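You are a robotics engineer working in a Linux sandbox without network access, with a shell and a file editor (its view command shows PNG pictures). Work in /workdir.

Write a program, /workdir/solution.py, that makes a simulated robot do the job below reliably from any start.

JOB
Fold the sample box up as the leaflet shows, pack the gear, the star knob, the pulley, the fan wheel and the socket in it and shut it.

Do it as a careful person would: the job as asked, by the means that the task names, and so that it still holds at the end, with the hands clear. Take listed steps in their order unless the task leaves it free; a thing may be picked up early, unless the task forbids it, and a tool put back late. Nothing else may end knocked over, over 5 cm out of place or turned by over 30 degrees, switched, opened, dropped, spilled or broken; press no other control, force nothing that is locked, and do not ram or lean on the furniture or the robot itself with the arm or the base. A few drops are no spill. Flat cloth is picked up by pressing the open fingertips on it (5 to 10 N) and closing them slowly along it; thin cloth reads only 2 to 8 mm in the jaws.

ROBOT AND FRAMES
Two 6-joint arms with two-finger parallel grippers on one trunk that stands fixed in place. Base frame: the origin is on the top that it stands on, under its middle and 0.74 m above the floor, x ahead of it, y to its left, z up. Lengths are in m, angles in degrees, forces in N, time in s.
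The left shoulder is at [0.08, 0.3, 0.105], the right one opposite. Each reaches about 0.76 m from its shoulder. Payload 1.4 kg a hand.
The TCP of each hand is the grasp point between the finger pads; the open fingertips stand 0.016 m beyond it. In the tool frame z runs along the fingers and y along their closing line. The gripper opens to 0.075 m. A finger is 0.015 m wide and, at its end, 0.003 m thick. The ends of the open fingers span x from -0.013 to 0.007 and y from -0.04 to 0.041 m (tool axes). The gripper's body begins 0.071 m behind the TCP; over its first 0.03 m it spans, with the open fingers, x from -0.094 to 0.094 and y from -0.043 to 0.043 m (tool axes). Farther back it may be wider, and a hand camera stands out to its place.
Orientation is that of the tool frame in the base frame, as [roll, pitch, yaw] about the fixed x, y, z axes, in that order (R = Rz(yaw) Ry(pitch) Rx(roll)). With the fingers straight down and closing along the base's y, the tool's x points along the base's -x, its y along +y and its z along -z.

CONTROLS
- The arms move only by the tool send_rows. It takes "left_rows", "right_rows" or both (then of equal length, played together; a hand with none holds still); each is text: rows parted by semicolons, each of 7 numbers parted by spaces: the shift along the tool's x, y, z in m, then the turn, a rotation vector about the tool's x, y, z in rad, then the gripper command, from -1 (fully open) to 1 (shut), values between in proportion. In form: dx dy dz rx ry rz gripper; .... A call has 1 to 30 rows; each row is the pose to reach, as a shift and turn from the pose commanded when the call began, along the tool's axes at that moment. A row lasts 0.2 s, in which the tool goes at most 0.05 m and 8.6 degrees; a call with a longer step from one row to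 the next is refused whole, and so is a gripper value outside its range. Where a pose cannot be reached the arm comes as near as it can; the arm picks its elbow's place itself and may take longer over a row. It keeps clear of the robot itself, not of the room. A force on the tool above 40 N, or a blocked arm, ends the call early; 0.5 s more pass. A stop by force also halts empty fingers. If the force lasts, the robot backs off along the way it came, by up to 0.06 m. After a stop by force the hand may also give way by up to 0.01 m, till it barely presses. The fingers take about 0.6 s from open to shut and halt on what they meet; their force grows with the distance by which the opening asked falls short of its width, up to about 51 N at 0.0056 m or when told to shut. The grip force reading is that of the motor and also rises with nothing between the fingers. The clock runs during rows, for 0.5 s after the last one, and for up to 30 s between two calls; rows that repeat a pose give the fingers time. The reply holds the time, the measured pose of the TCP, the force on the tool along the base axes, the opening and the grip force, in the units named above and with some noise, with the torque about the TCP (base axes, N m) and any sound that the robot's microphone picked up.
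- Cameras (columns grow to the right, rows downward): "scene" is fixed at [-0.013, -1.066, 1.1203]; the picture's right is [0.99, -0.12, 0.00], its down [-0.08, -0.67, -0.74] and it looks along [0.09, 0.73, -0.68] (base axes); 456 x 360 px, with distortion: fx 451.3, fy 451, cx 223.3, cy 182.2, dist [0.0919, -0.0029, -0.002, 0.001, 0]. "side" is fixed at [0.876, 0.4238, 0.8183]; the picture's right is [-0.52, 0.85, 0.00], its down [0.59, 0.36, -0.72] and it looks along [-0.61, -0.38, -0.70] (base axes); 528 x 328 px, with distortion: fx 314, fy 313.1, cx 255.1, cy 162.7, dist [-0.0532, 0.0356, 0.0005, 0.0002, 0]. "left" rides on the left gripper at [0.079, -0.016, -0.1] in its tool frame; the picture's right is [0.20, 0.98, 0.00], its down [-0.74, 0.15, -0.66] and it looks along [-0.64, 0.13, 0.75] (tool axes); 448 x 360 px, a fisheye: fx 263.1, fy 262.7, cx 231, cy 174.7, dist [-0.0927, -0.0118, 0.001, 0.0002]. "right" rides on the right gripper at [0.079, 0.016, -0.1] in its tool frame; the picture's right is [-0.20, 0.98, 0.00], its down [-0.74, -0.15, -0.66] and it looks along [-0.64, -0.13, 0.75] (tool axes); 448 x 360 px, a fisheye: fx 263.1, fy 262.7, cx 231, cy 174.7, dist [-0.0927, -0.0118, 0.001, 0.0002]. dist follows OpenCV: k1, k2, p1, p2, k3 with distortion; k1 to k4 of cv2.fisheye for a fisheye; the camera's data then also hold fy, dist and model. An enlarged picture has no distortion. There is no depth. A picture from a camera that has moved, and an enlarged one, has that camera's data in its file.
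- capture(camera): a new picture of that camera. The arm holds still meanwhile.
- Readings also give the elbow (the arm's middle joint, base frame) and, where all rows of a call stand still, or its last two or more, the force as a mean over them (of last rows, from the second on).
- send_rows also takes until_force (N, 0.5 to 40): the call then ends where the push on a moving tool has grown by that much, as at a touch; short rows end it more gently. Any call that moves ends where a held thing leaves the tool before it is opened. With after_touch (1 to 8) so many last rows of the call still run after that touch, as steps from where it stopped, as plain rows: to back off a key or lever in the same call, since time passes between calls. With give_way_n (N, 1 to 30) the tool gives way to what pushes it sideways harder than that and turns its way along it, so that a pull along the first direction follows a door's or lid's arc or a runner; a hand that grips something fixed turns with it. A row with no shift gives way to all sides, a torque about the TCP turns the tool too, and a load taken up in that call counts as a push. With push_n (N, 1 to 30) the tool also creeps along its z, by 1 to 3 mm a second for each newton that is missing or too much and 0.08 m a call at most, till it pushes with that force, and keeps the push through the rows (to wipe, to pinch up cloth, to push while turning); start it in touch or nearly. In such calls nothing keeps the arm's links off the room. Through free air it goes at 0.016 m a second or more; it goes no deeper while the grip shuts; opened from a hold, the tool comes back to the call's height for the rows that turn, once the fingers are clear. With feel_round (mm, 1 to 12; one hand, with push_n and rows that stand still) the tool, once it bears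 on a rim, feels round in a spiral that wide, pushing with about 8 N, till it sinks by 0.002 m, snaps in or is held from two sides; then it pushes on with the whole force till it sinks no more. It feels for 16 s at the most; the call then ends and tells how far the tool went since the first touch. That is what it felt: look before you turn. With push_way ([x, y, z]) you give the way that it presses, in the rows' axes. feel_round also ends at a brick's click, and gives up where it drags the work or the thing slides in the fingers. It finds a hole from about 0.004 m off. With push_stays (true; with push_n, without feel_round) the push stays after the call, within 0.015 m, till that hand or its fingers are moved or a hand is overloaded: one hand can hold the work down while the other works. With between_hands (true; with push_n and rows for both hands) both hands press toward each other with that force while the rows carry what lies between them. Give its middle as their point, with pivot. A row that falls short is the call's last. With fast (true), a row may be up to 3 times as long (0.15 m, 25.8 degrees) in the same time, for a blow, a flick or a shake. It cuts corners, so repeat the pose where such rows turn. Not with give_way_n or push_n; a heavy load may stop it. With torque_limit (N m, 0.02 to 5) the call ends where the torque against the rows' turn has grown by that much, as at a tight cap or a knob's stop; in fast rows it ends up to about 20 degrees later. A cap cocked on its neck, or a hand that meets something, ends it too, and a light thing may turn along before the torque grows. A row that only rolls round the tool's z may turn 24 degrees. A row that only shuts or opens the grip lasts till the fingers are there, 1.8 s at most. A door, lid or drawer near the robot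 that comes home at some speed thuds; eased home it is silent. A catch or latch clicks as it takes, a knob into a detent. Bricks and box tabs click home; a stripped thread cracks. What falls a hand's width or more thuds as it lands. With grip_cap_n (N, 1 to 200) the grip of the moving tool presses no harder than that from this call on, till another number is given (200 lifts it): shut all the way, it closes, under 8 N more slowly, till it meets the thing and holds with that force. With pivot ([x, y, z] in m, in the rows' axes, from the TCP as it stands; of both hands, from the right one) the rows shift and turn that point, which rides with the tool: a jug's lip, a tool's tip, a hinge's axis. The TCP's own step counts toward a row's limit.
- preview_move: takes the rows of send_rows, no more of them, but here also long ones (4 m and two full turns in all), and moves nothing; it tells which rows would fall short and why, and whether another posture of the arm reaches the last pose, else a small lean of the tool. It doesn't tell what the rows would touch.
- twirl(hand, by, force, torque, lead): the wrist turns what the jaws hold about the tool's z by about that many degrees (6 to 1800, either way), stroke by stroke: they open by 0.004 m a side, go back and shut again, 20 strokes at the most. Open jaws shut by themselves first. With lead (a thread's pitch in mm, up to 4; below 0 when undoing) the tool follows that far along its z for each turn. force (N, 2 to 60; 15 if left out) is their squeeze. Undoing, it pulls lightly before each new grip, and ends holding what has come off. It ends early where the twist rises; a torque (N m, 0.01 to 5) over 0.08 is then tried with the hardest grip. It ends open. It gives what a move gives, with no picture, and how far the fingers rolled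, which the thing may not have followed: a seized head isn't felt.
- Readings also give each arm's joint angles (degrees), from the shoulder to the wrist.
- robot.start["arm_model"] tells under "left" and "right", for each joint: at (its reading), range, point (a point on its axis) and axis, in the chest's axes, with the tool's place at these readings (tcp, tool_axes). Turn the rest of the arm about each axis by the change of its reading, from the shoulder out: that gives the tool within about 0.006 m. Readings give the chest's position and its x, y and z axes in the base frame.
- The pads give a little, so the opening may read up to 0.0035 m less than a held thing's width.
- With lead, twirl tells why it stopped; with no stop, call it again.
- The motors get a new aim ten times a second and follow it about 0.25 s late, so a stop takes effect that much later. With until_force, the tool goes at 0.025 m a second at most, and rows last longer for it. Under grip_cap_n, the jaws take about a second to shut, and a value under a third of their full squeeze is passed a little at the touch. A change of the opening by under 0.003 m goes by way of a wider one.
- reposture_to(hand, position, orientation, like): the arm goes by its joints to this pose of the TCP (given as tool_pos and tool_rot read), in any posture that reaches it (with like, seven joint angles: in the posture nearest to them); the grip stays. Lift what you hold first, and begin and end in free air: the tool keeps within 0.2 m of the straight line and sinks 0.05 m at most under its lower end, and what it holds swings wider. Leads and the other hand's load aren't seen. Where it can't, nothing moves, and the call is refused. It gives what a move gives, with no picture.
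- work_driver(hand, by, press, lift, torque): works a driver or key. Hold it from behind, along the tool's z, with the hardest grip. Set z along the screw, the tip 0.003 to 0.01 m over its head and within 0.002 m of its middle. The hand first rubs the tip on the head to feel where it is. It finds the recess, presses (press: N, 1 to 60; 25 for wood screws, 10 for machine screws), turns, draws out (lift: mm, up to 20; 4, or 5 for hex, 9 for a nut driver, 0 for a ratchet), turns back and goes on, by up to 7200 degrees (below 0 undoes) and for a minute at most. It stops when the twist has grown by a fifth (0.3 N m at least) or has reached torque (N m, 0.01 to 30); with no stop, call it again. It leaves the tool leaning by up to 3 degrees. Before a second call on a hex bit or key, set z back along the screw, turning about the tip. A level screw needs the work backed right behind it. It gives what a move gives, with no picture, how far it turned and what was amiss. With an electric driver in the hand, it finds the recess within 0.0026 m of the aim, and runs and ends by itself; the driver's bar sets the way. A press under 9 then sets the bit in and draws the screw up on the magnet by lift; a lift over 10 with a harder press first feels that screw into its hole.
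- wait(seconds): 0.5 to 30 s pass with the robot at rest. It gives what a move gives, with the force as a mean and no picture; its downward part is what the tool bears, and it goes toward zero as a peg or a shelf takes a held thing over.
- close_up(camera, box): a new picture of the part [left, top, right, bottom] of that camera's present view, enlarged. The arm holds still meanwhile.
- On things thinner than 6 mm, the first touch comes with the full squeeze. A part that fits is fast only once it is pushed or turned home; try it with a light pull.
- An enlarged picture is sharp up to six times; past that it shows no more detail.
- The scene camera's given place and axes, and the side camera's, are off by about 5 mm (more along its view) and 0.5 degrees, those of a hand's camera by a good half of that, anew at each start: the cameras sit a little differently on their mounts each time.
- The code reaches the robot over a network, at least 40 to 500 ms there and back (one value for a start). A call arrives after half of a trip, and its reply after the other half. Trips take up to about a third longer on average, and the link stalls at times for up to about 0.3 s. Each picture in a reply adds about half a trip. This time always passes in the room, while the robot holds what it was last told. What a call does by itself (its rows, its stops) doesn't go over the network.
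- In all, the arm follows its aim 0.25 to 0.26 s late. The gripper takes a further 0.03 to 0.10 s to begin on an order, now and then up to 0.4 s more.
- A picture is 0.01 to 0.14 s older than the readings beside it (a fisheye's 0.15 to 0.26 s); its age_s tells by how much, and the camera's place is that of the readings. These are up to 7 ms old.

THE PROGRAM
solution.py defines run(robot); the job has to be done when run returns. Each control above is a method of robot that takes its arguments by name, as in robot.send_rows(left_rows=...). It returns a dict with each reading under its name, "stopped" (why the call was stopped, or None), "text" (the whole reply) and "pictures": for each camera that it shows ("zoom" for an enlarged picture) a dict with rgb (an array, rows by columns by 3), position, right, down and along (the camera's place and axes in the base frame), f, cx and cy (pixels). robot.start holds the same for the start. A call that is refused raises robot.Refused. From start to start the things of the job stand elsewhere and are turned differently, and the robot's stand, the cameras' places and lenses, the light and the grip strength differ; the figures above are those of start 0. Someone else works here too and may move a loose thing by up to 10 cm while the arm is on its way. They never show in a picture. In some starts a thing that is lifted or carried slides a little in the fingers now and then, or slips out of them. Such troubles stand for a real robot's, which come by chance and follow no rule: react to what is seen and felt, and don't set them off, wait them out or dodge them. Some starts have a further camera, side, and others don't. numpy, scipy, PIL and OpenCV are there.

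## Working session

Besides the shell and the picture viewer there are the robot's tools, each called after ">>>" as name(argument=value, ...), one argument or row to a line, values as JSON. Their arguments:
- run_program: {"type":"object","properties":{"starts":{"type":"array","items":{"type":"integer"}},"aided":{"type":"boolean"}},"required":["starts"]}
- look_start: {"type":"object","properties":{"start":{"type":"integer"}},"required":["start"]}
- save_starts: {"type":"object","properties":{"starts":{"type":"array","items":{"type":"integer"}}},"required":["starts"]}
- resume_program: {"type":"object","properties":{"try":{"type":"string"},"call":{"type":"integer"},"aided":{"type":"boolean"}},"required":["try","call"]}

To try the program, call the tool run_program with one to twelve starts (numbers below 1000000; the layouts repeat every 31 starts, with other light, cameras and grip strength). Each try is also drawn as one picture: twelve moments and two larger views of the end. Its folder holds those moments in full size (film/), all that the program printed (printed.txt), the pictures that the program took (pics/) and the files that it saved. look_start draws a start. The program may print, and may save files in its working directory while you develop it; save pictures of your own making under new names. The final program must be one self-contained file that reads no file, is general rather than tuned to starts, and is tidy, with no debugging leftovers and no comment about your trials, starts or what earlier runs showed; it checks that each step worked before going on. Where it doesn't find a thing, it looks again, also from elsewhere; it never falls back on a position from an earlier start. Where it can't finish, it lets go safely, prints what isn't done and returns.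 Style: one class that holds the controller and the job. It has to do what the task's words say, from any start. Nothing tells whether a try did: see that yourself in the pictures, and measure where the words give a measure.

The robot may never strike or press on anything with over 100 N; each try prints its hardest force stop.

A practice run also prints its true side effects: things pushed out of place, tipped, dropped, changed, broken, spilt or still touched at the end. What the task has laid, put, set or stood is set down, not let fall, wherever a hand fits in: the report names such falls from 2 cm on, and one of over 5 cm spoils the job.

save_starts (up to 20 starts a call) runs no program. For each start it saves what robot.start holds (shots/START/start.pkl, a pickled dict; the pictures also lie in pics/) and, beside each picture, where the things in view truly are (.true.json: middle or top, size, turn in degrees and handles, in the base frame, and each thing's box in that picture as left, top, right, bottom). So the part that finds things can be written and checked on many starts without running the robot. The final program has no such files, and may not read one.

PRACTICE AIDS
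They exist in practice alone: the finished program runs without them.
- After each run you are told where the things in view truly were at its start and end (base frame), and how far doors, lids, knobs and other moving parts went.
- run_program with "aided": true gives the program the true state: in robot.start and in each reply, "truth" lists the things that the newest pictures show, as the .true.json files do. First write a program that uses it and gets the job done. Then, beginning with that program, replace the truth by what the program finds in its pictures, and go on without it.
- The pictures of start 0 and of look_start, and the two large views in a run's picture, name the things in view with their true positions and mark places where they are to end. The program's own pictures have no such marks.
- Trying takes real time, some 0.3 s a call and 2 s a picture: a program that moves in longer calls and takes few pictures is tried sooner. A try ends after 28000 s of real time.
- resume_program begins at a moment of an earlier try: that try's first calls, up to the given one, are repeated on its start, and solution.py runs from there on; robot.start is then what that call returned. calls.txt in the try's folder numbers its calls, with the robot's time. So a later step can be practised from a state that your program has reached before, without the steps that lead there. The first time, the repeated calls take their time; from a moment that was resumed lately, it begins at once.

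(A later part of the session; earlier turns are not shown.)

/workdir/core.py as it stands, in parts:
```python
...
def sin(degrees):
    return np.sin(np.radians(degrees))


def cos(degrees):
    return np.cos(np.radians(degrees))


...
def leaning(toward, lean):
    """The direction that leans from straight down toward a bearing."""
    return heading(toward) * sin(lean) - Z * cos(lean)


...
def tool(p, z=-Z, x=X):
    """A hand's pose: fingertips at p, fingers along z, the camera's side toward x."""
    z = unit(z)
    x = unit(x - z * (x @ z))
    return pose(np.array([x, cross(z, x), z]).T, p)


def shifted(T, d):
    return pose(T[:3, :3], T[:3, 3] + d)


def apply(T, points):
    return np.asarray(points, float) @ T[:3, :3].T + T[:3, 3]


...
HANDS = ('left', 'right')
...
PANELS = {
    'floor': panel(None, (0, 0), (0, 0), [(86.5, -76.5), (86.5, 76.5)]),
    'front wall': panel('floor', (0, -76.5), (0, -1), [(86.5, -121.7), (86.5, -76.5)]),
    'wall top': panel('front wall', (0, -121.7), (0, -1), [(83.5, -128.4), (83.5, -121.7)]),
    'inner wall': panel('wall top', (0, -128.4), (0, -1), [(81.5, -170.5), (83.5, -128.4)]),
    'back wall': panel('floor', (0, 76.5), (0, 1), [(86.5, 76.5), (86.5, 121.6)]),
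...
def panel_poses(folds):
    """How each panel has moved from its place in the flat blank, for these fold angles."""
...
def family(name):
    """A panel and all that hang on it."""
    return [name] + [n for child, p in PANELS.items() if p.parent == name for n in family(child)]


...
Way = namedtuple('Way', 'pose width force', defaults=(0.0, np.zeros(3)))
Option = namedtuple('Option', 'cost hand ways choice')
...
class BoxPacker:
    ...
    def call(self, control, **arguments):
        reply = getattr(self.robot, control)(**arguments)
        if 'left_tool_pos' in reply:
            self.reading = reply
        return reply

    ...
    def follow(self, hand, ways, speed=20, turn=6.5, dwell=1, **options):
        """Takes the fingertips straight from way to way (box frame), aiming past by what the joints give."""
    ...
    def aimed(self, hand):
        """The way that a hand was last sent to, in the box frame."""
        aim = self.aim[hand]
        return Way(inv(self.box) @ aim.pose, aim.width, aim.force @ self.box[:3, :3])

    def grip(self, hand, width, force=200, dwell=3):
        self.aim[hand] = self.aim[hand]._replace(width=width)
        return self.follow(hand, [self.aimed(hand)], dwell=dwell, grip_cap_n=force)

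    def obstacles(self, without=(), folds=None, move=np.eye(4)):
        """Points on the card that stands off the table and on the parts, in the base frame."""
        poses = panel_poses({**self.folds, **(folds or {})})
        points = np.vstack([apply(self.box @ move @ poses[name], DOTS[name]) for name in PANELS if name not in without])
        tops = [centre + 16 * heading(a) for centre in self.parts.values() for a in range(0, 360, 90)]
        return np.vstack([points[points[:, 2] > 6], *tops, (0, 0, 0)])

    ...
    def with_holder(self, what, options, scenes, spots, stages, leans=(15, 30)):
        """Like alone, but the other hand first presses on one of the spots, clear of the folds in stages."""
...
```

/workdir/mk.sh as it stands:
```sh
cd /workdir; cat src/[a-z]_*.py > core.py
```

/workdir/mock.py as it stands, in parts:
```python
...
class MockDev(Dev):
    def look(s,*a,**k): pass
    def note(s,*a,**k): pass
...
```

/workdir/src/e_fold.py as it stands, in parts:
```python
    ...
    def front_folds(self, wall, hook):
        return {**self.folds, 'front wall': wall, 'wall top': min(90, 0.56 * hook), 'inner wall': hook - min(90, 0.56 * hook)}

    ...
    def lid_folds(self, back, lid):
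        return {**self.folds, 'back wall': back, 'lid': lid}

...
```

```bash
cd /workdir; cat src/c_ctl.py
```

```text
# ---------------------------------------------------------------- the controller and the job

Way = namedtuple('Way', 'pose width force', defaults=(0.0, np.zeros(3)))
Option = namedtuple('Option', 'cost hand ways choice')
Rated = namedtuple('Rated', 'merit option balls')

HOVER = 70.0


class Trouble(Exception):
    """A step could not be done."""


class BoxPacker:
    def __init__(self, robot):
        self.robot = robot
        self.reading = robot.start
        self.offsets = {hand: np.zeros(6) for hand in HANDS}
        self.commanded = {hand: self.read_pose(hand) for hand in HANDS}
        self.aim = {hand: Way(self.read_pose(hand), self.width(hand)) for hand in HANDS}
        self.holder = None
        self.box = None
        self.folds = {name: 0.0 for name, p in PANELS.items() if p.parent}
        self.outward, self.edge = None, None
        self.parts = {}

    # ------------------------------------------------------------ readings

    def read_pose(self, hand):
        roll, pitch, yaw = np.radians(self.reading[f'{hand}_tool_rot'])
        R = spin(2, yaw) @ spin(1, pitch) @ spin(0, roll)
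        return pose(R, np.multiply(self.reading[f'{hand}_tool_pos'], 1000)) @ inv(TIP_TO_TCP)

    def joints(self, hand):
        """The true joint angles: the readings with the calibrated offsets."""
        return inverse(hand, self.read_pose(hand)) + self.offsets[hand]

    def tip(self, hand):
        """Where the fingertips truly are, in the box frame."""
        return inv(self.box) @ forward(hand, self.joints(hand))

    def width(self, hand):
        return self.reading[f'{hand}_width'] * 1000

    def call(self, control, **arguments):
        reply = getattr(self.robot, control)(**arguments)
        if 'left_tool_pos' in reply:
            self.reading = reply
        return reply

    # ------------------------------------------------------------ moving

    def send(self, hand, rows, **options):
        """Plays rows of (joint angles, width). Tells whether the hand got through them."""
        for first in range(0, len(rows), 30):
            origin, text = inv(self.commanded[hand] @ TIP_TO_TCP), []
            for q, width in rows[first:first + 30]:
                goal = forward(hand, q - self.offsets[hand])
                step = origin @ goal @ TIP_TO_TCP
                numbers = [*step[:3, 3] / 1000, *to_rotvec(step[:3, :3]), np.clip(1 - 2 * width / OPEN, -1, 1)]
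                text.append(' '.join(f'{n:.6f}' for n in numbers))
            reply = self.call('send_rows', **{f'{hand}_rows': ';'.join(text)}, **options)
            self.commanded[hand] = goal
            if reply['stopped'] or any(key.startswith(f'{hand} hand out of reach') for key in reply):
                self.commanded[hand] = self.read_pose(hand)
                self.aim[hand] = Way(forward(hand, self.joints(hand)), width)
                return False
        return True

    def follow(self, hand, ways, speed=20, turn=6.5, dwell=1, **options):
        """Takes the fingertips straight from way to way (box frame), aiming past by what the joints give."""
        rows, last = [], self.aim[hand]
        for way in ways:
            way = Way(self.box @ way.pose, way.width, self.box[:3, :3] @ way.force)
            length, angle = apart(last.pose @ TIP_TO_TCP, way.pose @ TIP_TO_TCP)
            count = int(max(length / speed, angle / turn, np.linalg.norm(way.force - last.force) / 3)) + 1
            for t in np.arange(1, count + 1) / count:
                q = inverse(hand, blend(last.pose, way.pose, t))
                q = q + give(hand, q, last.force + t * (way.force - last.force))
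                if joint_room(q - self.offsets[hand]) < -0.02:
                    raise Trouble(f'the {hand} arm cannot reach')
                rows.append((q, last.width + t * (way.width - last.width)))
            last = way
        self.aim[hand] = last
        return self.send(hand, rows + rows[-1:] * dwell, **options)

    def aimed(self, hand):
        """The way that a hand was last sent to, in the box frame."""
        aim = self.aim[hand]
        return Way(inv(self.box) @ aim.pose, aim.width, aim.force @ self.box[:3, :3])

    def grip(self, hand, width, force=200, dwell=3):
        self.aim[hand] = self.aim[hand]._replace(width=width)
        return self.follow(hand, [self.aimed(hand)], dwell=dwell, grip_cap_n=force)

    def obstacles(self, without=(), folds=None, move=np.eye(4)):
        """Points on the card that stands off the table and on the parts, in the base frame."""
        poses = panel_poses({**self.folds, **(folds or {})})
        points = np.vstack([apply(self.box @ move @ poses[name], DOTS[name]) for name in PANELS if name not in without])
        tops = [centre + 16 * heading(a) for centre in self.parts.values() for a in range(0, 360, 90)]
        return np.vstack([points[points[:, 2] > 6], *tops, (0, 0, 0)])

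    def comfort(self, hand, q, width, points):
        """For each posture in q (n, 6): 1 if it has room all round, below 0 if it is impossible. Also its balls."""
        balls = ball_centres(hand, q)
        low = balls[..., 2] - RADII
        post = np.hypot(balls[..., 0], balls[..., 1]) - RADII - np.where(low < 120, 55, 30)
        table = np.maximum(low, balls @ self.outward - RADII - self.edge)[:, BALLS[:, 0] > 0]
        score = np.min([(joint_room(q - self.offsets[hand]) - 0.03) / 0.15, post.min(1) / 25, table.min(1) / 15], 0)
        open_ones = np.flatnonzero(score > 0)
        for some in np.array_split(open_ones, len(open_ones) // 100 + 1) if len(open_ones) else ():
            fingers = hand_gap(forward(hand, q[some]), np.broadcast_to(width, len(q))[some], points) - CARD / 2
            arm = (cdist(balls[some].reshape(-1, 3), points).min(1).reshape(len(some), -1) - RADII).min(1)
            score[some] = np.min([score[some], fingers / 8, arm / 15], 0)
        return np.minimum(score, 1), balls

    def route(self, hand, goal, width):
        """Joint angles along a free way to the goal angles, straight or over one more posture, or None."""
        start, points = inverse(hand, self.aim[hand].pose), self.obstacles()
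        others = ball_centres(OTHER[hand], self.joints(OTHER[hand]))
        detours = sorted(product((0, -20, 20), (0, -12, -25, -40), (0, -15, 15), (0, -25), (0,), (0,)), key=np.linalg.norm)
        best, best_score = None, 0
        for detour in detours:
            via = (start + goal) / 2 + np.radians(detour)
            q = np.vstack([np.linspace(start, via, 9), np.linspace(via, goal, 9)[1:]])
            score, balls = self.comfort(hand, q, max(width, self.aim[hand].width), points)
            score = np.minimum(score, (ball_gap(balls, others) - 6) / 25)
            ends = np.clip(np.interp(range(17), [0, 4, 12, 16], [score[0], 1, 1, score[-1]]), 0.01, 1)
            score = ((score + 0.01 - np.minimum(score[[0, -1]].min(), 0)) / ends).min()
            if score > best_score:
                best, best_score = (start, via, goal), score
            if score > 0.7:
                break
        return best

    def travel(self, hand, goal, width):
        """Swings the arm by its joints to a fingertip pose (base frame), clear of everything known."""
        q = inverse(hand, goal)
        stops = self.route(hand, q, width)
        if stops is None:
            raise Trouble(f'no free way for the {hand} arm')
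        rows = []
        for a, b in zip(stops, stops[1:]):
            path = forward(hand, np.linspace(a, b, 13)) @ TIP_TO_TCP
            steps = np.array([apart(A, B) for A, B in zip(path, path[1:])])
            rows += [(q, width) for q in np.linspace(a, b, int(12 * (steps / (44, 7.8)).max()) + 2)[1:]]
        self.aim[hand] = Way(goal, width)
        if not self.send(hand, rows + rows[-1:], grip_cap_n=200):
            raise Trouble(f'the {hand} arm was stopped on its way')

    def parking(self, hand):
        return tool((330, 370 * SIGN[hand], 140), leaning(15 * SIGN[hand], 20), -X)

    def park(self, hand):
        if hand == self.holder:
            self.let_go()
        if apart(self.aim[hand].pose, self.parking(hand))[0] > 5:
            self.travel(hand, self.parking(hand), 0)

    # ------------------------------------------------------------ choosing hands and postures

    def rate(self, options, scenes):
        """The possible options, best first. scenes gives the obstacles for each way; the last one serves for the rest."""
        rated = []
        for hand in HANDS:
            own = [option for option in options if option.hand == hand]
            if not own:
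                continue
            q = inverse(hand, self.box @ np.array([[way.pose for way in option.ways] for option in own]))
            score = np.where(joint_room(q).min(1) > 0, 1.0, -1.0)
            for k in range(q.shape[1]):
                left = np.flatnonzero(score > 0)
                widths = [own[i].ways[k].width for i in left]
                score[left] = np.minimum(score[left], self.comfort(hand, q[left, k], widths, scenes[min(k, len(scenes) - 1)])[0])
            rated += [Rated(score[i] - own[i].cost, own[i], ball_centres(hand, q[i])) for i in np.flatnonzero(score > 0)]
        return sorted(rated, key=lambda r: -r.merit)

    def choose(self, what, work, partners):
        """The best pair of a rated way to work and a rated posture of the other arm."""
        best, best_merit = None, -np.inf
        for worker in work[:60]:
            free = [p for p in partners if p.option.hand != worker.option.hand][:150]
            if not free or worker.merit + free[0].merit <= best_merit:
                continue
            gaps = ball_gap(np.array([p.balls for p in free]), worker.balls).min(1)
            for partner, gap in zip(free, gaps):
                merit = worker.merit + partner.merit - max(0, 35 - gap) / 20
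                if gap > 10 and merit > best_merit:
                    best, best_merit = (worker.option, partner.option), merit
        if best is None:
            raise Trouble(f'no posture found to {what}')
        return best

    def clear_away(self, hand, option):
        """Parks a hand if it is near where the other one is going to be."""
        balls = ball_centres(option.hand, inverse(option.hand, self.box @ np.array([way.pose for way in option.ways])))
        if ball_gap(balls, ball_centres(hand, self.joints(hand))).min() < 45:
            self.park(hand)

    def approach(self, hand, way):
        """Travels to a way (box frame); the other arm makes room unless it holds the box."""
        goal = self.box @ way.pose
        if self.holder != OTHER[hand] and self.route(hand, inverse(hand, goal), way.width) is None:
            self.park(OTHER[hand])
        self.travel(hand, goal, way.width)

    def alone(self, what, options, scenes):
        """Chooses among options for one hand and brings that hand to the option's first way."""
        self.let_go()
        rated = self.rate(options, scenes)
        if not rated:
            raise Trouble(f'no posture found to {what}')
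        option = rated[0].option
        self.clear_away(OTHER[option.hand], option)
        self.approach(option.hand, option.ways[0])
        return option

    def with_holder(self, what, options, scenes, spots, stages, leans=(15, 30)):
        """Like alone, but the other hand first presses on one of the spots, clear of the folds in stages."""
        holds = []
        for (rank, spot), hand in product(enumerate(spots), HANDS):
            home = bearing(apply(inv(self.box), FOOT[hand])[:2] - spot)
            slants = [(0, 0)] + list(product((180, 135, 225, 90, 270), leans))
            for (toward, lean), roll in product(slants, (0, 50, -50, 95, -95)):
                down = tool((*spot, CARD), leaning(home + toward, lean), heading(home + roll))
                ways = [Way(shifted(down, HOVER * Z)), Way(down)]
                holds.append(Option(rank / 30 + lean / 150 + abs(roll) / 2000, hand, ways, (toward, lean, roll)))
        if self.holder and np.hypot(*(self.tip(self.holder)[:2, 3] - spots).T).min() < 25:
            holds.append(Option(-0.3, self.holder, [self.aimed(self.holder)] * 2, 'stay'))
        points = np.vstack([self.obstacles(folds=folds) for folds in [{}] + stages])
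        work, hold = self.choose(what, self.rate(options, scenes), self.rate(holds, [self.obstacles(), points]))
        if hold.choice != 'stay':
            self.let_go()
            self.clear_away(work.hand, hold)
            self.approach(hold.hand, hold.ways[0])
            self.look()
            down = hold.ways[1].pose
            self.follow(hold.hand, [Way(shifted(down, 6 * Z)), Way(shifted(down, 5 * Z)), Way(down), Way(down, 0, -18 * Z)])
            self.holder = hold.hand
        self.approach(work.hand, work.ways[0])
        return work

    def let_go(self):
        """Lifts the hand that holds the box down."""
        if self.holder:
            hand, self.holder = self.holder, None
            down = self.aimed(hand).pose
            self.follow(hand, [Way(down), Way(shifted(down, HOVER * Z))], dwell=0)
```

```bash
cd /workdir; cat src/e_fold.py; cat devbot.py
```

```text
    # ------------------------------------------------------------ folding

    def prise(self, name):
        """Lifts a flat panel's edge: one finger presses the card down, the other one nips the edge and rolls up."""
        p = PANELS[name]
        across = cross(p.out, Z)

        def jaws(roll, width, side, along, press=0, shut=False):
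            anchor = p.hinge + across * along + p.out * (reach_of(name) - 70) + Z * CARD / 2
            middle = anchor + (p.out * cos(roll) + Z * sin(roll)) * width / 2
            return Way(tool(middle, p.out * sin(roll) - Z * cos(roll), side * across), 0 if shut else width, -press * Z)

        def raised(way, height):
            return way._replace(pose=shifted(way.pose, height * Z))

        options = [Option((28 - top) / 20 + abs(along) / 200, hand,
                          [raised(jaws(0, OPEN, side, along), HOVER), jaws(-3, OPEN, side, along), jaws(top, OPEN, side, along)],
                          (side, along, top))
                   for hand, side, along, top in product(HANDS, (1, -1), (0, 25, -25), (28, 22))]
        option = self.alone(f'lift the {name}', options, [self.obstacles(family(name))])
        hand, (side, along, top) = option.hand, option.choice
        self.look()
        self.follow(hand, [raised(jaws(-3.5, OPEN, side, along), 8)])
        self.follow(hand, [raised(jaws(-3.5, OPEN, side, along), 1), raised(jaws(-3.5, OPEN, side, along, 20), 1)], speed=5)
        for roll, press, shrink in ((15, 20, 3), (top, 28, 9)):
            self.aim[hand] = self.aim[hand]._replace(width=0)
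            self.follow(hand, [raised(jaws(-2, 70, side, along, 20, True), 0.6)], dwell=4, grip_cap_n=12)
            width = self.width(hand)
            self.follow(hand, [jaws(roll / 2, width - shrink / 3, side, along, press, True),
                               jaws(roll, width - shrink, side, along, press, True)], turn=4, dwell=0)
            self.note(f'nip {width:.1f} {self.width(hand):.1f}')
            self.aim[hand] = self.aim[hand]._replace(width=OPEN)
            if roll < top:
                self.follow(hand, [jaws(roll, OPEN, side, along, 20), jaws(-2, OPEN, side, along, 20)])
        self.follow(hand, [jaws(top, OPEN, side, along, 20)] * 2 + [jaws(top, OPEN, side, along),
                           raised(jaws(top / 2, OPEN, side, along), 30), option.ways[0]], grip_cap_n=200)
        self.folds[name] = 23.0
        self.look()

    def push_over(self, name, top, spots, seconds):
        """Folds a lifted panel past upright with one fingertip, so that it stays up when let go."""
        p = PANELS[name]
        across, far, start = cross(p.out, Z), reach_of(name), self.folds[name]
        overlap = np.clip(far * sin(start) - 4, 4, 10)

        def finger(angle, side, lean, slant, along, gap=0, load=1):
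            def ray(a):
                return p.out * cos(a) + Z * sin(a)
            contact = max(angle, 99 - lean)
            spot = p.hinge + far * ray(angle) + CARD / 2 * ray(angle - 90) - overlap * ray(contact) + (2 + gap) * ray(contact - 90)
            force = crease_moment(name, max(angle, 90)) / (far - overlap) * ray(max(angle, 90) + 90)
            fingers = -ray(90 - lean) * cos(slant) + across * sin(slant)
            return Way(tool(spot + across * along, fingers, side * across), 0, load * force)

        def above(way):
            return Way(shifted(way.pose, (HOVER - way.pose[2, 3]) * Z))

        options = []
        for grasp in product((1, -1), (12, 24, 2), (0, 18, -18), (0, 22, -22)):
            first = finger(start, *grasp, 10)
            cost = abs(grasp[1] - 12) / 100 + abs(grasp[2]) / 120 + abs(grasp[3]) / 300
            options += [Option(cost, hand, [above(first), first, finger(80, *grasp), finger(top, *grasp)], grasp) for hand in HANDS]
        option = self.with_holder(f'fold the {name}', options, [self.obstacles(family(name))], spots, [{name: 90}, {name: top}])
        hand, grasp = option.hand, option.choice
        self.look()
        self.follow(hand, [finger(start, *grasp, 10, 0)], dwell=0)
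        self.follow(hand, [finger(start, *grasp, 0, 0)] + [finger(a, *grasp) for a in np.linspace(start, top + 4, 18)])
        self.folds[name] = top
        self.note('over', hand)
        self.call('wait', seconds=seconds)
        rest = sprung_back(top)
        self.follow(hand, [finger(a, *grasp, 3, 0) for a in np.linspace(top, rest - 20, 6)] + [above(finger(rest - 20, *grasp, 8))])
        self.folds[name] = rest
        self.look()

    def fold_ear(self, name, top=148, seconds=3):
        """Swings an ear inward, far past square, with the edge of the shut fingers."""
        p = PANELS[name]
        swing = np.sign(p.hinge[0] * p.hinge[1])
        poses = {}

        def finger(angle, turn, share, lead, slant, gap=0, load=1):
            if angle not in poses:
                side = self.folds[p.parent] - 7 * sin(min(angle, 90))
                poses[angle] = panel_poses({**self.folds, p.parent: side, name: angle})[name]
            inward = poses[angle][:3, 2]
            lean = np.interp(angle, [45, 115], [lead, 0])
            T = tool((0, 0, 0), -np.sign(p.hinge[0]) * X * sin(lean) + Y * sin(slant) - Z, heading(turn + swing * share * angle))
            thickness = (apply(T, FINGER_CORNERS) @ inward).max()
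            spot = apply(poses[angle], p.hinge * (0.89, 1, 1) + 38 * p.out - (CARD / 2 + thickness + gap) * Z)
            return Way(shifted(T, spot), 0, load * inward * crease_moment(name, angle) / 38)

        def above(way):
            return Way(shifted(way.pose, (HOVER + 8 - way.pose[2, 3]) * Z))

        options = []
        for grasp in product(range(0, 360, 30), (0, 0.5, 1), (28, 18), (0, 15, -15)):
            ways = [finger(a, *grasp, 12 * (a == 0)) for a in (0, 30, 60, 100, top)]
            blunt = sum(max(0, -way.pose[:3, 0] @ unit(way.force)) * weight for way, weight in zip(ways, (3, 3, 2, 1, 1)))
            cost = blunt / 12 + (28 - grasp[2]) / 40 + abs(grasp[3]) / 100
            options += [Option(cost, hand, [above(ways[0])] + ways, grasp) for hand in HANDS]
        spots = [(-np.sign(p.hinge[0]) * x, y) for x, y in ((45, 35), (45, 55), (20, 50), (50, 20))]
        option = self.with_holder(f'fold the {name}', options, [self.obstacles([name])], spots, [{name: 100}])
        hand, grasp = option.hand, option.choice
        self.look()
        self.follow(hand, [finger(0, *grasp, 12, 0)] + [finger(a, *grasp) for a in np.linspace(0, top, 16)])
        self.folds[name] = top
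        self.note('over', hand)
        self.call('wait', seconds=seconds)
        self.follow(hand, [finger(a, *grasp, 3, 0) for a in np.linspace(top, 72, 6)] + [above(finger(72, *grasp, 5))])
        self.folds[name] = sprung_back(top)
        self.look()

    def slide(self, goal):
        """Takes the box by a wall that stands and slides it to a pose on the table."""
        walls = [name for name in ('left side', 'right side', 'front wall') if self.folds[name] > 65]
        move = inv(self.box) @ goal
        options = []
        for name, along, side, hand in product(walls, (0, 30, -30), (1, -1), HANDS):
            p = PANELS[name]
            across = cross(p.out, Z)
            middle = p.hinge + across * along + 22 * Z + p.out * (33 * cos(self.folds[name]) - 3.3 * (name == 'front wall'))
            grasp = tool(middle, -Z, side * across)
            ways = [Way(T, 36) for T in (shifted(grasp, 55 * Z), grasp, move @ grasp, shifted(move @ grasp, 55 * Z))]
            options.append(Option(abs(along) / 300, hand, ways, None))
        tray = family('left side') + family('right side') + family('front wall')
        option = self.alone('slide the box', options, [self.obstacles(tray)] * 2 + [self.obstacles(tray, move=move)])
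        hand, (over, grasp, _, _) = option.hand, option.ways
        self.look()
        self.follow(hand, [over, grasp])
        self.grip(hand, 0, 25)
        self.note('pinch', hand)
        there = inv(self.box) @ goal @ grasp.pose
        self.follow(hand, [Way(shifted(grasp.pose, 3 * Z)), Way(shifted(there, 3 * Z)), Way(there)], speed=14, turn=4)
        self.box = goal
        self.grip(hand, 36, dwell=1)
        self.follow(hand, [over])
        self.look()

    def station(self, inside, along=205):
        """A pose of the box with its front toward the table's edge and its middle this far from the edge."""
        middle = self.outward * (self.edge - inside) + cross(Z, self.outward) * along
        return flat_pose(*middle[:2], bearing(self.outward) + 90)

    def front_folds(self, wall, hook):
        return {**self.folds, 'front wall': wall, 'wall top': min(90, 0.56 * hook), 'inner wall': hook - min(90, 0.56 * hook)}

    def hook_front(self, top=114):
        """Pinches the inner wall where it overhangs the table and creases it up, while the front wall stays flat."""
        def jaws(hook, lean, side, slant, along, width=0, press=0):
            T = panel_poses(self.front_folds(0, hook))['inner wall']
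            fingers = leaning(90, 90 - max(hook, 90 - lean)) * cos(slant) + X * sin(slant)
            return Way(tool(apply(T, (along, -147, CARD / 2)), fingers, side * X), width, -press * Z)

        def drawn_back(way, distance):
            return Way(way.pose @ pose(p=-distance * Z), way.width)

        options = []
        for grasp in product((60, 50, 40), (1, -1), (0, 15, 30, 42, -15, -30, -42), (0, 25, -25)):
            fork = jaws(8, *grasp, 40)
            before = Way(shifted(fork.pose, -42 * Y), 40)
            ways = [Way(shifted(before.pose, 50 * Z), 40), before, fork, jaws(75, *grasp), jaws(top, *grasp, 8),
                    drawn_back(jaws(65, *grasp, 30), 50)]
            cost = (60 - grasp[0]) / 60 + abs(grasp[2]) / 150 + abs(grasp[3]) / 200
            options += [Option(cost, hand, ways, grasp) for hand in HANDS]
        option = self.alone('crease the inner wall', options, [self.obstacles(family('front wall'))])
        hand, grasp = option.hand, option.choice
        self.look()
        self.follow(hand, option.ways[1:3])
        self.note('fork', hand)
        aligned = 90 - grasp[0]
        self.follow(hand, [jaws(18, *grasp, 20, 1), jaws(aligned, *grasp, 6, 3), jaws(aligned, *grasp, 0, 3)], speed=3, dwell=3, grip_cap_n=30)
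        self.note('pinch', hand)
        self.follow(hand, [jaws(a, *grasp, 0, 4) for a in np.linspace(aligned, top, 8)])
        self.note('over', hand)
        self.call('wait', seconds=2)
        self.follow(hand, [jaws(a, *grasp) for a in (100, 85, 70)] + [jaws(65, *grasp, 30), option.ways[-1]])
        self.folds = self.front_folds(0, sprung_back(top))
        self.look()

    def roll_front(self):
        """Pushes the creased front wall up, rolls its inner wall down over the ears and squeezes the tabs home."""
        hook = self.folds['wall top'] + self.folds['inner wall']
        # The wall's angle and its hook's, the hand's lean and opening, and the force on the card, stage by stage.
        stages = ((0, hook, 42, 0, 0), (0, 82, 34, 0, 2), (12, 94, 26, 0, 4), (30, 98, 16, 0, 4), (50, 100, 6, 0, 4), (68, 104, 0, 30, 4),
                  (80, 114, 0, 56, 4), (85, 126, 0, 50, 4), (88, 142, 0, 32, 3), (90, 160, 0, 20, 2), (90, 176, 0, 10, 0))

        def finger(wall, hook, lean, width, load, side, slant, along, gap=0):
            T = panel_poses(self.front_folds(wall, hook))['inner wall']
            middle = apply(T, (along, -159, -1.5 - gap)) - leaning(90, lean + 90) * width / 2
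            fingers = leaning(90, lean) * cos(slant * lean / 42) + X * sin(slant * lean / 42)
            return Way(tool(middle, fingers, side * X), width, load * T[:3, 2])

        options = []
        for grasp in product((1, -1), (0, 15, 30, -15, -30), (0, 20, -20)):
            before = finger(*stages[0], *grasp, 12)
            ways = [Way(shifted(before.pose, 45 * Z - 20 * Y)), before] + [finger(*stage, *grasp) for stage in stages]
            options += [Option(abs(grasp[1]) / 150 + abs(grasp[2]) / 200, hand, ways, grasp) for hand in HANDS]
        scene = self.obstacles(family('front wall') + ['left front ear', 'right front ear'])
        option = self.with_holder('roll the front wall', options, [scene], [(0, 50), (35, 50), (-35, 50)], [])
        hand = option.hand
        self.look()
        self.follow(hand, option.ways[1:3])
        for way in option.ways[3:]:
            self.follow(hand, [way], speed=10)
            self.note('roll', hand)
        self.grip(hand, 0, 30)
        self.note('shut', hand)
        self.grip(hand, 30)
        self.follow(hand, [Way(shifted(self.aimed(hand).pose, 55 * Z), 30)])
        self.folds = self.front_folds(90, 180)
        self.look()

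    def lid_folds(self, back, lid):
        return {**self.folds, 'back wall': back, 'lid': lid}

    def raise_lid(self, top=108):
        """Swings lid and back wall up with a fingertip behind the flap, so that both stay half up."""
        def finger(angle, lean, side, along, gap=0, load=1):
            T = panel_poses(self.lid_folds(min(90, 0.9 * angle), angle - min(90, 0.9 * angle)))['lid']
            corner = apply(T, (along, 266, 0))
            contact = max(angle, 99 - lean)
            overlap = min(15, (corner[2] - 6) / cos(lean))
            spot = corner - overlap * (Y * cos(contact) + Z * sin(contact)) + (2 + gap) * (Y * sin(contact) - Z * cos(contact))
            return Way(tool(spot, leaning(270, lean), side * X), 0, load * T[:3, 2])

        def behind(way, back, up):
            return Way(shifted(way.pose, back * Y + up * Z))

        options = []
        for hand, grasp in product(HANDS, product((35, 25, 45), (1, -1), (0, 40, -40))):
            first = finger(0, *grasp, 14)
            ways = [behind(first, 15, 55), first, finger(40, *grasp), finger(80, *grasp), finger(top, *grasp)]
            options.append(Option(abs(grasp[0] - 35) / 100 + abs(grasp[2]) / 300, hand, ways, grasp))
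        stages = [self.lid_folds(min(90, 0.9 * a), a - min(90, 0.9 * a)) for a in (80, top + 4)]
        option = self.with_holder('raise the lid', options, [self.obstacles(family('back wall'))],
                                  [(0, 15), (-25, 15), (25, 15)], stages, leans=(25, 35, 45))
        hand, grasp = option.hand, option.choice
        self.look()
        self.follow(hand, [finger(0, *grasp, 14, 0)], dwell=0)
        for angles in ((0, 2, 4, 7, 11), (16, 22, 30, 40), (50, 60, 70, 80), (90, 100, top)):
            self.follow(hand, [finger(a, *grasp) for a in angles], speed=12)
            self.note('lift', hand)
        self.call('wait', seconds=3)
        last = finger(35, *grasp, 5, 0)
        self.follow(hand, [finger(a, *grasp, 2, 0) for a in np.linspace(top, 40, 8)] + [last, behind(last, 15, 45)])
        self.folds = self.lid_folds(sprung_back(90), sprung_back(top - 90))
        self.look()

    def shut_lid(self):
        """One fingertip backs the front wall, the other one pushes the lid over, near its crease."""
        back, lid = self.folds['back wall'], self.folds['lid']
        stages = [(back, lid), (45, lid + 10), (60, lid + 18), (76, lid + 22), (90, 50), (90, 62)]

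        def finger(stage, toward, lean, roll, along, gap=0, load=1):
            T = panel_poses(self.lid_folds(*stage))['lid']
            spot = apply(T, (along, 121.6 + 35, -3 - gap))
            force = 250 * np.radians(stage[1] - lid) / 35 * (T[:3, 2] + 0.4 * T[:3, 1])
            return Way(tool(spot, leaning(toward, lean), cos(roll) * Z + sin(roll) * heading(toward + 90)), 0, load * force)

        pushes = []
        for hand, grasp in product(HANDS, product((195, 210, 225, 240, 300, 315, 330, 345), (50, 62, 74),
                                                  (0, 45, -45, 90, -90, 135, -135, 180), (25, 50, -25, -50))):
            first = finger(stages[0], *grasp, 10)
            ways = [Way(first.pose @ pose(p=-60 * Z)), first] + [finger(stage, *grasp, 10) for stage in stages[1:]]
            pushes.append(Option(abs(grasp[3]) / 300, hand, ways, grasp))
        stops = []
        for hand, toward, lean, side in product(HANDS, (90, 70, 50, 110, 130), (45, 33), (1, -1)):
            touch = tool((15, -80, 36), leaning(toward, lean), side * X)
            stops.append(Option(abs(toward - 90) / 200, hand, [Way(shifted(touch, 35 * Z - 20 * Y)), Way(shifted(touch, -10 * Y))], (toward, lean, side)))
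        self.let_go()
        scenes = [self.obstacles(folds=self.lid_folds(*stage)) for stage in stages]
        push, stop = self.choose('shut the lid', self.rate(pushes, scenes[:1] + scenes), self.rate(stops, [np.vstack(scenes)]))
        self.clear_away(push.hand, stop)
        self.approach(stop.hand, stop.ways[0])
        self.look()
        self.follow(stop.hand, stop.ways + [Way(shifted(stop.ways[1].pose, 10 * Y))])
        self.holder = stop.hand
        hand, grasp = push.hand, push.choice
        self.approach(hand, push.ways[0])
        self.look()
        self.follow(hand, [finger(stages[0], *grasp, 10, 0)])
        for stage in stages:
            self.follow(hand, [finger(stage, *grasp)], speed=8)
            self.note('push', hand)
        self.look()
import sys,pickle,time,json,os,traceback
sys.path.insert(0,'/workdir')
from core import *
import core,dev
np.set_printoptions(formatter={'float_kind':lambda v:'%.0f'%v if abs(v)>=20 else '%.1f'%v},linewidth=200)
def short(n): return ''.join(w[0] for w in n.split())
class Dev(BoxPacker):
    cams=('scene',)
    def __init__(s,robot,prev=None,n=None):
        s.n=0;s.log=[];BoxPacker.__init__(s,robot);s.truth={};s.t0=time.time();s.c0=time.process_time()
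        if prev:
            L=pickle.load(open(f'/workdir/runs/{prev}/log.pkl','rb'));s.__dict__.update(pickle.loads([l for l in L if l['n']==n][0]['state']));s.n=n
        else: s.fixed={c:robot.start['pictures'][c] for c in('scene','side') if c in robot.start['pictures']}
    def snap(s):
        if s.log: s.log[-1]['state']=pickle.dumps({k:v for k,v in s.__dict__.items() if k not in('robot','log','t0','c0','fixed','reading')}|{'reading':{k:v for k,v in s.reading.items() if k not in('pictures','truth','text')}}|{'fixed':{c:{k:(v if k!='rgb' else np.broadcast_to(np.zeros((1,1,1),bool),(1,1,1))) for k,v in p.items()}|{'shape':p.get('shape') or p['rgb'].shape} for c,p in s.fixed.items()}})
    def call(s,control,**a):
        if s.log and 'state' not in s.log[-1]: s.snap()
        r=BoxPacker.call(s,control,**a);s.n+=1
        s.fresh={t['name']:t for t in r.get('truth') or []}
        s.log.append(dict(n=s.n,control=control,camera=a.get('camera'),r={k:v for k,v in s.reading.items() if k not in('pictures','text','truth')},truth=r.get('truth'),pics=r.get('pictures') if control in('capture','close_up') else None))
        if control in('send_rows','wait'):
            for t in r['text'].split('\n'):
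                if not t.startswith(('left_','right_','time','chest','left joints','right joints','stops so far')) and t.strip(): print('  >>',s.n,t[:160])
        return r
    def save(s): s.snap();pickle.dump(s.log,open('log.pkl','wb'));print('real %.0f cpu %.0f'%(time.time()-s.t0,time.process_time()-s.c0))
    def mark(s,t): s.snap();print('== MARK',s.n,t,'t=%.0f'%s.reading['time'])
    def zoom(s,c,centre=None,size=420):
        import dev
        p=s.fixed[c];H,W=(p.get('shape') or p['rgb'].shape)[:2]
        if centre is None: centre=(0,40,30)
        X=apply(s.box,centre)/1000;u,v=dev.proj(p,X);w=min(W,max(W/6,size/1000*p['f']/np.linalg.norm(p['position']-X)))/2;h=w*H/W
        u=np.clip(u,w,W-w);v=np.clip(v,h,H-h)
        s.call('close_up',camera=c,box=[int(round(x)) for x in(u-w,v-h,u+w,v+h)]);return s.fresh
    def read_truth(s,T,update=True):
        T={k[11:]:t for k,t in T.items() if k.startswith('sample box')}
        ang={k:t['now'] for k,t in T.items() if 'now' in t};o=''
        if '' in T:
            A=[(0,0)];B=[T['']['centre'][:2]];y0=T['']['yaw']
            for k in('left side','right side','front wall','back wall'):
                if k in T: A.append(PANELS[k].hinge[:2]);B.append(T[k]['pivot'][:2])
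            A=np.array(A);B=np.array(B)*1e3
            x=least_squares(lambda x:np.r_[((A@spin(2,np.radians(x[2]))[:2,:2].T+x[:2]-B)/.3).ravel(),(x[2]-y0)/.3],[*B[0],y0]).x
            new=flat_pose(*x)
            if s.box is not None:
                D=inv(s.box)@new
                if apart(D,np.eye(4))[0]>1.5 or apart(D,np.eye(4))[1]>1: o='moved %s %.0f '%(D[:2,3],bearing(D[:,0]))
            if T['']['tilt']>1: o+='TILT %s '%T['']['tilt']
            if update: s.box=new
        ch={k:v for k,v in ang.items() if abs(v-s.truth.get(k,0))>1.5};s.truth.update(ch)
        if update: s.folds.update(ang)
        return o+' '.join('%s=%d'%(short(k),v) for k,v in sorted(ch.items()))
    def look(s,*a,**k):
        T={}
        for c in s.cams: T.update(s.zoom(c))
        o=s.read_truth(T)
        if o: print(s.n,'look',o)
    def note(s,txt,hand=None,pic=True):
        o=''
        if hand:
            T=s.tip(hand);o='%s at %s lag %s F %s w %.1f '%(hand[0],T[:3,3],s.aimed(hand).pose[:3,3]-T[:3,3],np.array(s.reading[hand+'_ft_force'])@s.box[:3,:3],s.width(hand))
            if pic: o+=s.read_truth(s.zoom(s.cams[0]),False)
        print(s.n,txt,o)
    def choose(s,what,work,partners):
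        try: w,p=BoxPacker.choose(s,what,work,partners)
        except Trouble: print('  none',what,len(work),len(partners));raise
        m=lambda o,L:[r.merit for r in L if r.option is o][0]
        print('  %s: %s %s m%.2f (%d) | %s %s m%.2f'%(what,w.hand[0],w.choice,m(w,work),len(work),p.choice or '',p.ways[-1].pose[:2,3],m(p,partners)));return w,p
    def alone(s,what,options,without=()):
        o=BoxPacker.alone(s,what,options,without);print('  %s: %s %s %s'%(what,o.hand[0],o.choice,o.ways[1].pose[:3,3]));return o
    def adopt(s,prev,n):
        "take over from an old-style run"
        l=[l for l in pickle.load(open(f'/workdir/runs/{prev}/log.pkl','rb')) if l['n']==n][0];st=l['state'];mm=lambda T:pose(T[:3,:3],T[:3,3]*1e3)
        s.n=n;s.offsets=st['dq'];s.box=mm(st['B']);s.fixed=st['fixed'];s.reading=l['r']
        s.commanded={h:mm(l['cmd'][h])@inv(TIP_TO_TCP) for h in HANDS}
        s.aim={h:Way(forward(h,inverse(h,s.commanded[h])+s.offsets[h]),(1-st['g'][h])*37.5) for h in HANDS}
        s.outward,s.edge=heading(-45),325.
def why(s,options,scenes,n=6):
    out=[]
    for o in options:
        q=inverse(o.hand,s.box@np.array([w.pose for w in o.ways]))
        sc=[s.comfort(o.hand,q[k:k+1],o.ways[k].width,scenes[min(k,len(scenes)-1)])[0][0] for k in range(len(q))];k=int(np.argmin(sc))
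        b=ball_centres(o.hand,q[k]);low=b[:,2]-RADII
        out.append((min(sc),o.hand,o.choice,'way',k,np.degrees(q[k]).round(),'post %.0f low %.0f hand %.0f'%((np.hypot(b[:,0],b[:,1])-RADII-np.where(low<120,55,30)).min(),low.min(),hand_gap((s.box@o.ways[k].pose)[None],o.ways[k].width,scenes[min(k,len(scenes)-1)])[0]),np.round(sc,1)))
    for x in sorted(out,key=lambda x:-x[0])[:n]: print('     ',*x[1:])
def rate(s,options,scenes):
    r=BoxPacker.rate(s,options,scenes)
    if not r: why(s,options,scenes)
    return r
Dev.rate=rate
```

>>> resume_program(
  try="031_start1",
  call=122,
  aided=true,
)

```text
start 1: the program ran to its end; ended at 312 s after 44 calls; force stops 0; side effects: sample box is still touched; picture: runs/032_start1/film.png
truly, at the start (base frame, m): sample box middle [0.224, 0.011, 0.002], turned 70.0 degrees; gear middle [0.411, 0.369, 0.017], turned -142.0 degrees; sample box inside top [0.223, 0.011, 0.003], turned 70.0 degrees; star knob middle [0.348, 0.32, 0.017], turned -142.0 degrees; pulley middle [0.459, 0.308, 0.017], turned -142.0 degrees; fan wheel middle [0.396, 0.258, 0.017], turned -142.0 degrees; socket middle [0.507, 0.246, 0.017], turned -142.0 degrees; sample board middle [0.424, 0.288, 0.004], turned -142.0 degrees; sample box left front ear middle [0.283, -0.126, 0.002], turned to -0.0 degrees (shut 90.0, open 0.0); sample box right front ear middle [0.357, 0.079, 0.002], turned to -0.0 degrees (shut 90.0, open 0.0); sample box right side middle [0.261, 0.114, 0.002], turned to 0.0 degrees (shut 90.0, open 0.0); sample box inner wall middle [0.366, -0.04, 0.002], turned to 0.0 degrees (shut 90.0, open 0.0); sample box wall top middle [0.342, -0.032, 0.002], turned to -0.0 degrees (shut 90.0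, open 0.0); sample box right back ear middle [0.169, 0.147, 0.002], turned to 0.0 degrees (shut 90.0, open 0.0); sample box front wall middle [0.318, -0.023, 0.002], turned to -0.0 degrees (shut 90.0, open 0.0); sample box left side middle [0.187, -0.092, 0.002], turned to 0.0 degrees (shut 90.0, open 0.0)
truly, at the end (base frame, m): sample box middle [0.285, 0.008, 0.001], turned 46.0 degrees; gear middle [0.411, 0.369, 0.017], turned -142.0 degrees; sample box inside top [0.284, 0.009, 0.003], turned 46.0 degrees; star knob middle [0.348, 0.32, 0.017], turned -142.0 degrees; pulley middle [0.459, 0.308, 0.017], turned -142.0 degrees; fan wheel middle [0.396, 0.258, 0.017], turned -142.0 degrees; socket middle [0.507, 0.246, 0.017], turned -142.0 degrees; sample box back wall middle [0.214, 0.077, 0.001], turned to 0.1 degrees (shut 90.0, open 0.0); sample box left front ear middle [0.293, -0.086, 0.029], turned to 93.8 degrees (shut 90.0, open 0.0); sample box right front ear middle [0.381, 0.002, 0.029], turned to 90.0 degrees (shut 90.0, open 0.0); sample box front wall middle [0.356, -0.061, 0.002], turned to 0.0 degrees (shut 90.0, open 0.0); sample box inner wall middle [0.385, -0.089, 0.021], turned to 61.2 degrees (shut 90.0, open 0.0); sample box left back ear middle [0.151, 0.011, 0.023], turned to -1.0 degrees (shut 90.0, open 0.0); sample box right back ear middle [0.278, 0.142, 0.023], turned to -1.2 degrees (shut 90.0, open 0.0); sample box wall top middle [0.375, -0.079, 0.002], turned to 0.3 degrees (shut 90.0, open 0.0); sample box left side middle [0.222, -0.057, 0.024], turned to 80.3 degrees (shut 90.0, open 0.0)
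truly, parts that move: sample box left front ear turns from 90 (shut) to 0 (open) degrees: -0 at the start, -1.1 to 162.8 on the way, 93.8 at the end; sample box right front ear turns from 90 (shut) to 0 (open) degrees: -0 at the start, -1.2 to 156.7 on the way, 90 at the end; sample box right side turns from 90 (shut) to 0 (open) degrees: 0 at the start, 0 to 83.9 on the way, 78.8 at the end; sample box inner wall turns from 90 (shut) to 0 (open) degrees: 0 at the start, 0 to 109.9 on the way, 61.2 at the end; sample box wall top turns from 90 (shut) to 0 (open) degrees: -0 at the start, -0 to 13.5 on the way, 0.3 at the end; sample box right back ear turns from 90 (shut) to 0 (open) degrees: 0 at the start, -1.3 to 0 on the way, -1.2 at the end; sample box front wall turns from 90 (shut) to 0 (open) degrees: -0 at the start, -0.2 to 9.9 on the way, 0 at the end; sample box left side turns from 90 (shut) to 0 (open) degrees: 0 at the start, 0 to 84.3 on the way, 80.3 at the end
  crease the inner wall: r (50, -1, 30, 0) [0.0 -189 4.6]
128 fork r at [-1.5 -146 3.5] lag [1.5 -1.0 1.1] F [1.2 -2.7 -0.2] w 40.2 
130 pinch r at [-1.5 -138 19.5] lag [1.5 -4.1 -3.5] F [0.4 -2.7 3.0] w 2.3 moved [0.8 13.1] -1 iw=24 wt=13
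132 over r at [3.0 -112 26] lag [-3.0 -4.8 -2.0] F [-0.9 3.6 11.1] w 2.3 moved [4.9 7.8] -0 iw=109 wt=3
135 look moved [7.0 4.3] -0 iw=61 wt=0
== MARK 135 hook t=277
  roll the front wall: r (-1, 30, 0) m0.80 (4) | (180, 15, -95) [0.0 50] m0.85
143 roll r at [0.3 -132 36] lag [-0.3 -1.3 0.4] F [-0.5 -1.8 -1.3] w 0.2 fw=3 iw=80 wt=3
145 roll r at [-0.7 -114 46] lag [0.7 -4.2 0.9] F [-2.4 -1.3 -1.4] w 0.2 fw=9 iw=98 wt=6
147 roll r at [-2.2 -90 56] lag [2.2 -10.0 0.3] F [-3.0 1.0 -0.3] w 0.2 fw=0 iw=61 wt=0
149 roll r at [-0.1 -72 59] lag [0.1 -6.4 1.4] F [-4.8 0.9 -2.1] w 0.2 
151 roll r at [1.8 -72 53] lag [-1.8 -2.4 2.6] F [5.2 -1.2 0.8] w 29.9 
153 roll r at [0.5 -78 43] lag [-0.5 1.9 2.2] F [-3.1 0.3 -1.3] w 56.2 
155 roll r at [-0.2 -78 34] lag [0.2 6.2 1.9] F [1.8 -0.3 0.2] w 50.4 
157 roll r at [-0.7 -74 26] lag [0.7 8.1 0.5] F [-2.6 -0.4 -0.6] w 31.6 
159 roll r at [-0.2 -73 19.6] lag [0.2 6.2 -0.6] F [1.6 -0.2 1.2] w 19.6 
161 roll r at [-0.6 -70 17.2] lag [0.6 0.3 -0.8] F [-2.1 -0.2 -1.0] w 9.2 
163 shut r at [-0.6 -70 16.5] lag [0.6 -0.1 -0.1] F [0.8 -0.6 0.2] w 0.0 
== MARK 166 front t=312
real 145 cpu 1
```

```bash
cd /workdir
python3 - <<'E'
import re
s=open('src/e_fold.py').read()
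a=s.index('    def front_folds(');b=s.index('    def lid_folds(')
new='''    def front_folds(self, wall, hook):
        return {**self.folds, 'front wall': wall, 'wall top': min(hook, 90), 'inner wall': max(hook - 90, 0)}

    def fold_front(self, top=116):
        """Creases the overhanging inner wall between the jaws, pushes the front wall up and rolls the inner wall home."""
        def ray(angle):
            return Z * sin(angle) - Y * cos(angle)

        def jaws(outer, lean, width, push, side, slant, along):
            fingers = leaning(90, lean)
            middle = outer + leaning(90, lean + 90) * width / 2 - fingers * 6 * abs(sin(slant)) + X * along
            return Way(tool(middle, fingers * cos(slant) + X * sin(slant), side * X), width, push)

        def bending(lean, hook, *grasp, spare=0):
            inner, closing = np.array([0, -114, 3.5 + spare]), leaning(90, lean + 90)
            width = max(9, (inner - PANELS['wall top'].hinge - 48.8 * ray(hook)) @ closing + 1.5 + spare)
            return jaws(inner - closing * width, lean, width, 0 * Y, *grasp)

        def lifting(wall, lean, width, *grasp, gap=0):
            contact = max(wall, 90 - lean)
            outer = PANELS['front wall'].hinge + 45.2 * ray(wall) - 8 * ray(contact) + (1.5 + gap) * ray(contact - 90)
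            return jaws(outer, lean, width, 3.0 * (gap == 0) * ray(wall + 90), *grasp)

        def rolling(hook, height, *grasp):
            outer = np.array([0, -78, height])
            span = apply(panel_poses(self.front_folds(90, hook))['inner wall'], (0, -157, 0)) - outer
            return jaws(outer, np.degrees(np.arctan2(span[2], span[1])), np.linalg.norm(span), 3 * Y, *grasp)

        def route(*grasp):
            fork = bending(50, 0, *grasp, spare=7)
            before = fork._replace(pose=shifted(fork.pose, -62 * Y))
            bend = [bending(*stage, *grasp) for stage in ((50, 0), (35, 30), (15, 60), (0, 84), (-15, 104), (90 - top, top))]
            back = [bending(*stage, *grasp, spare=2) for stage in ((0, 84), (15, 60))] + [lifting(0, 45, 36, *grasp, gap=6)]
            lift = [lifting(*stage, *grasp) for stage in ((0, 45, 32), (15, 45, 36), (30, 46, 46), (45, 48, 56), (60, 50, 62), (78, 50, 64), (94, 50, 64))]
            roll = [rolling(*stage, *grasp) for stage in ((52, 38), (70, 38), (90, 36), (115, 31), (140, 26), (160, 21), (176, 19))]
            return [before._replace(pose=shifted(before.pose, 50 * Z)), before, fork], bend, back, lift, roll

        options = []
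        for grasp in product((1, -1), (0, 15, 30, 40, -15, -30, -40), (0, 20, -20)):
            start, bend, back, lift, roll = route(*grasp)
            ways = start + bend[2::3] + lift[::3] + roll[2::4]
            options += [Option(abs(grasp[1]) / 150 + abs(grasp[2]) / 200, hand, ways, grasp) for hand in HANDS]
        scene = self.obstacles(family('front wall') + ['left front ear', 'right front ear'])
        option = self.with_holder('fold the front wall', options, [scene], [(0, 50), (35, 50), (-35, 50)], [], leans=(15, 30, 42))
        hand = option.hand
        self.look()
        start, bend, back, lift, roll = route(*option.choice)
        self.follow(hand, start[1:], grip_cap_n=25)
        self.note('fork', hand)
        for part in (bend[:3], bend[3:]):
            self.follow(hand, part, speed=8)
            self.note('bend', hand)
        self.call('wait', seconds=2)
        self.follow(hand, back, speed=10)
        self.note('back', hand)
        for part in (lift[:3], lift[3:5], lift[5:]):
            self.follow(hand, part, speed=8)
            self.note('lift', hand)
        for way in roll:
            self.follow(hand, [way], speed=8)
            self.note('roll', hand)
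        self.grip(hand, 0, 30)
        self.note('shut', hand)
        self.grip(hand, 30)
        self.follow(hand, [Way(shifted(self.aimed(hand).pose, 55 * Z), 30)])
        self.folds = self.front_folds(90, 180)
        self.look()

'''
open('src/e_fold.py','w').write(s[:a]+new+s[b:])
E
sh mk.sh; cat mock.py m1.py
```

```text
from devbot import *
from scipy.spatial.transform import Rotation as Ro
class Refused(Exception): pass
class Mock:
    Refused=Refused
    def __init__(s,start):
        s.start=pickle.load(open(f'/workdir/shots/{start}/start.pkl','rb'));s.r={k:v for k,v in s.start.items() if k.startswith(('left','right','time'))};s.r.update(stopped=None,text='');s.calls=0
    def send_rows(s,**a):
        s.calls+=1
        for h in HANDS:
            if h+'_rows' not in a: continue
            T0=pose(Ro.from_euler('xyz',s.r[h+'_tool_rot'],degrees=True).as_matrix(),s.r[h+'_tool_pos']);P=np.eye(4);rows=[np.array(r.split(),float) for r in a[h+'_rows'].split(';')];assert len(rows)<=30
            for r in rows:
                T=nudge(r[:6]);d,w=apart(P,T);P=T
                if d>.05 or w>8.6: raise Refused(f'step {d} {w}')
            T=T0@T;s.r[h+'_tool_pos']=list(T[:3,3]);s.r[h+'_tool_rot']=list(Ro.from_matrix(T[:3,:3]).as_euler('xyz',degrees=True))
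            s.r[h+'_width']=(1-r[6])*.0375 if r[6]<1 or a.get('grip_cap_n',200)!=12 else .068
        s.r['time']+=.2*len(rows)+.8;return dict(s.r)
    def wait(s,seconds): s.r['time']+=seconds;return dict(s.r)
class MockDev(Dev):
    def look(s,*a,**k): pass
    def note(s,*a,**k): pass
    def snap(s): pass
def setup(b,start):
    tr={}
    for c in('scene','side','left','right'): tr.update({t['name']:t for t in json.load(open(f'/workdir/shots/{start}/pics/000_{c}.true.json'))['things']})
    b.read_truth(tr);a,d=pickle.load(open('/workdir/edges.pkl','rb'))[start]
    b.outward,b.edge=(heading(-45),325.) if a<-20 else (heading(0),d*1e3)
    b.parts={k:np.array(t['centre'])*1e3+(0,0,9) for k,t in tr.items() if k in('gear','star knob','pulley','fan wheel','socket')}
from mock import *
def job(b):
    for n in('left side','right side'): b.prise(n)
    b.push_over('left side',140,[(30,0),(50,0),(30,40),(30,-40)],8);b.push_over('right side',140,[(-30,0),(-10,0),(-30,40),(-30,-40)],8)
    b.slide(b.station(125));b.mark('st1')
    b.fold_ear('right front ear');b.fold_ear('left front ear');b.hook_front();b.roll_front()
    b.slide(b.station(12));b.mark('st2');b.fold_ear('left back ear');b.fold_ear('right back ear')
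    for n in('left lid wing','right lid wing','lid flap'): b.prise(n)
    b.push_over('lid flap',170,[(0,150),(40,150),(-40,150),(0,100)],8)
    b.push_over('left lid wing',162,[(45,190),(45,150),(40,100)],3);b.push_over('right lid wing',162,[(-30,190),(-30,150),(-40,100)],3)
    b.raise_lid();b.slide(b.station(125));b.mark('st3');b.parts={};b.shut_lid()
if __name__=='__main__':
  for st in map(int,sys.argv[1:]):
    m=Mock(st);b=MockDev(m);setup(b,st);print('START',st)
    try: job(b)
    except Trouble as e: print('TROUBLE',e,traceback.extract_tb(e.__traceback__)[2].name)
    print('t %.0f calls %d cpu %.0f'%(m.r['time'],m.calls,time.process_time()-b.c0))
```

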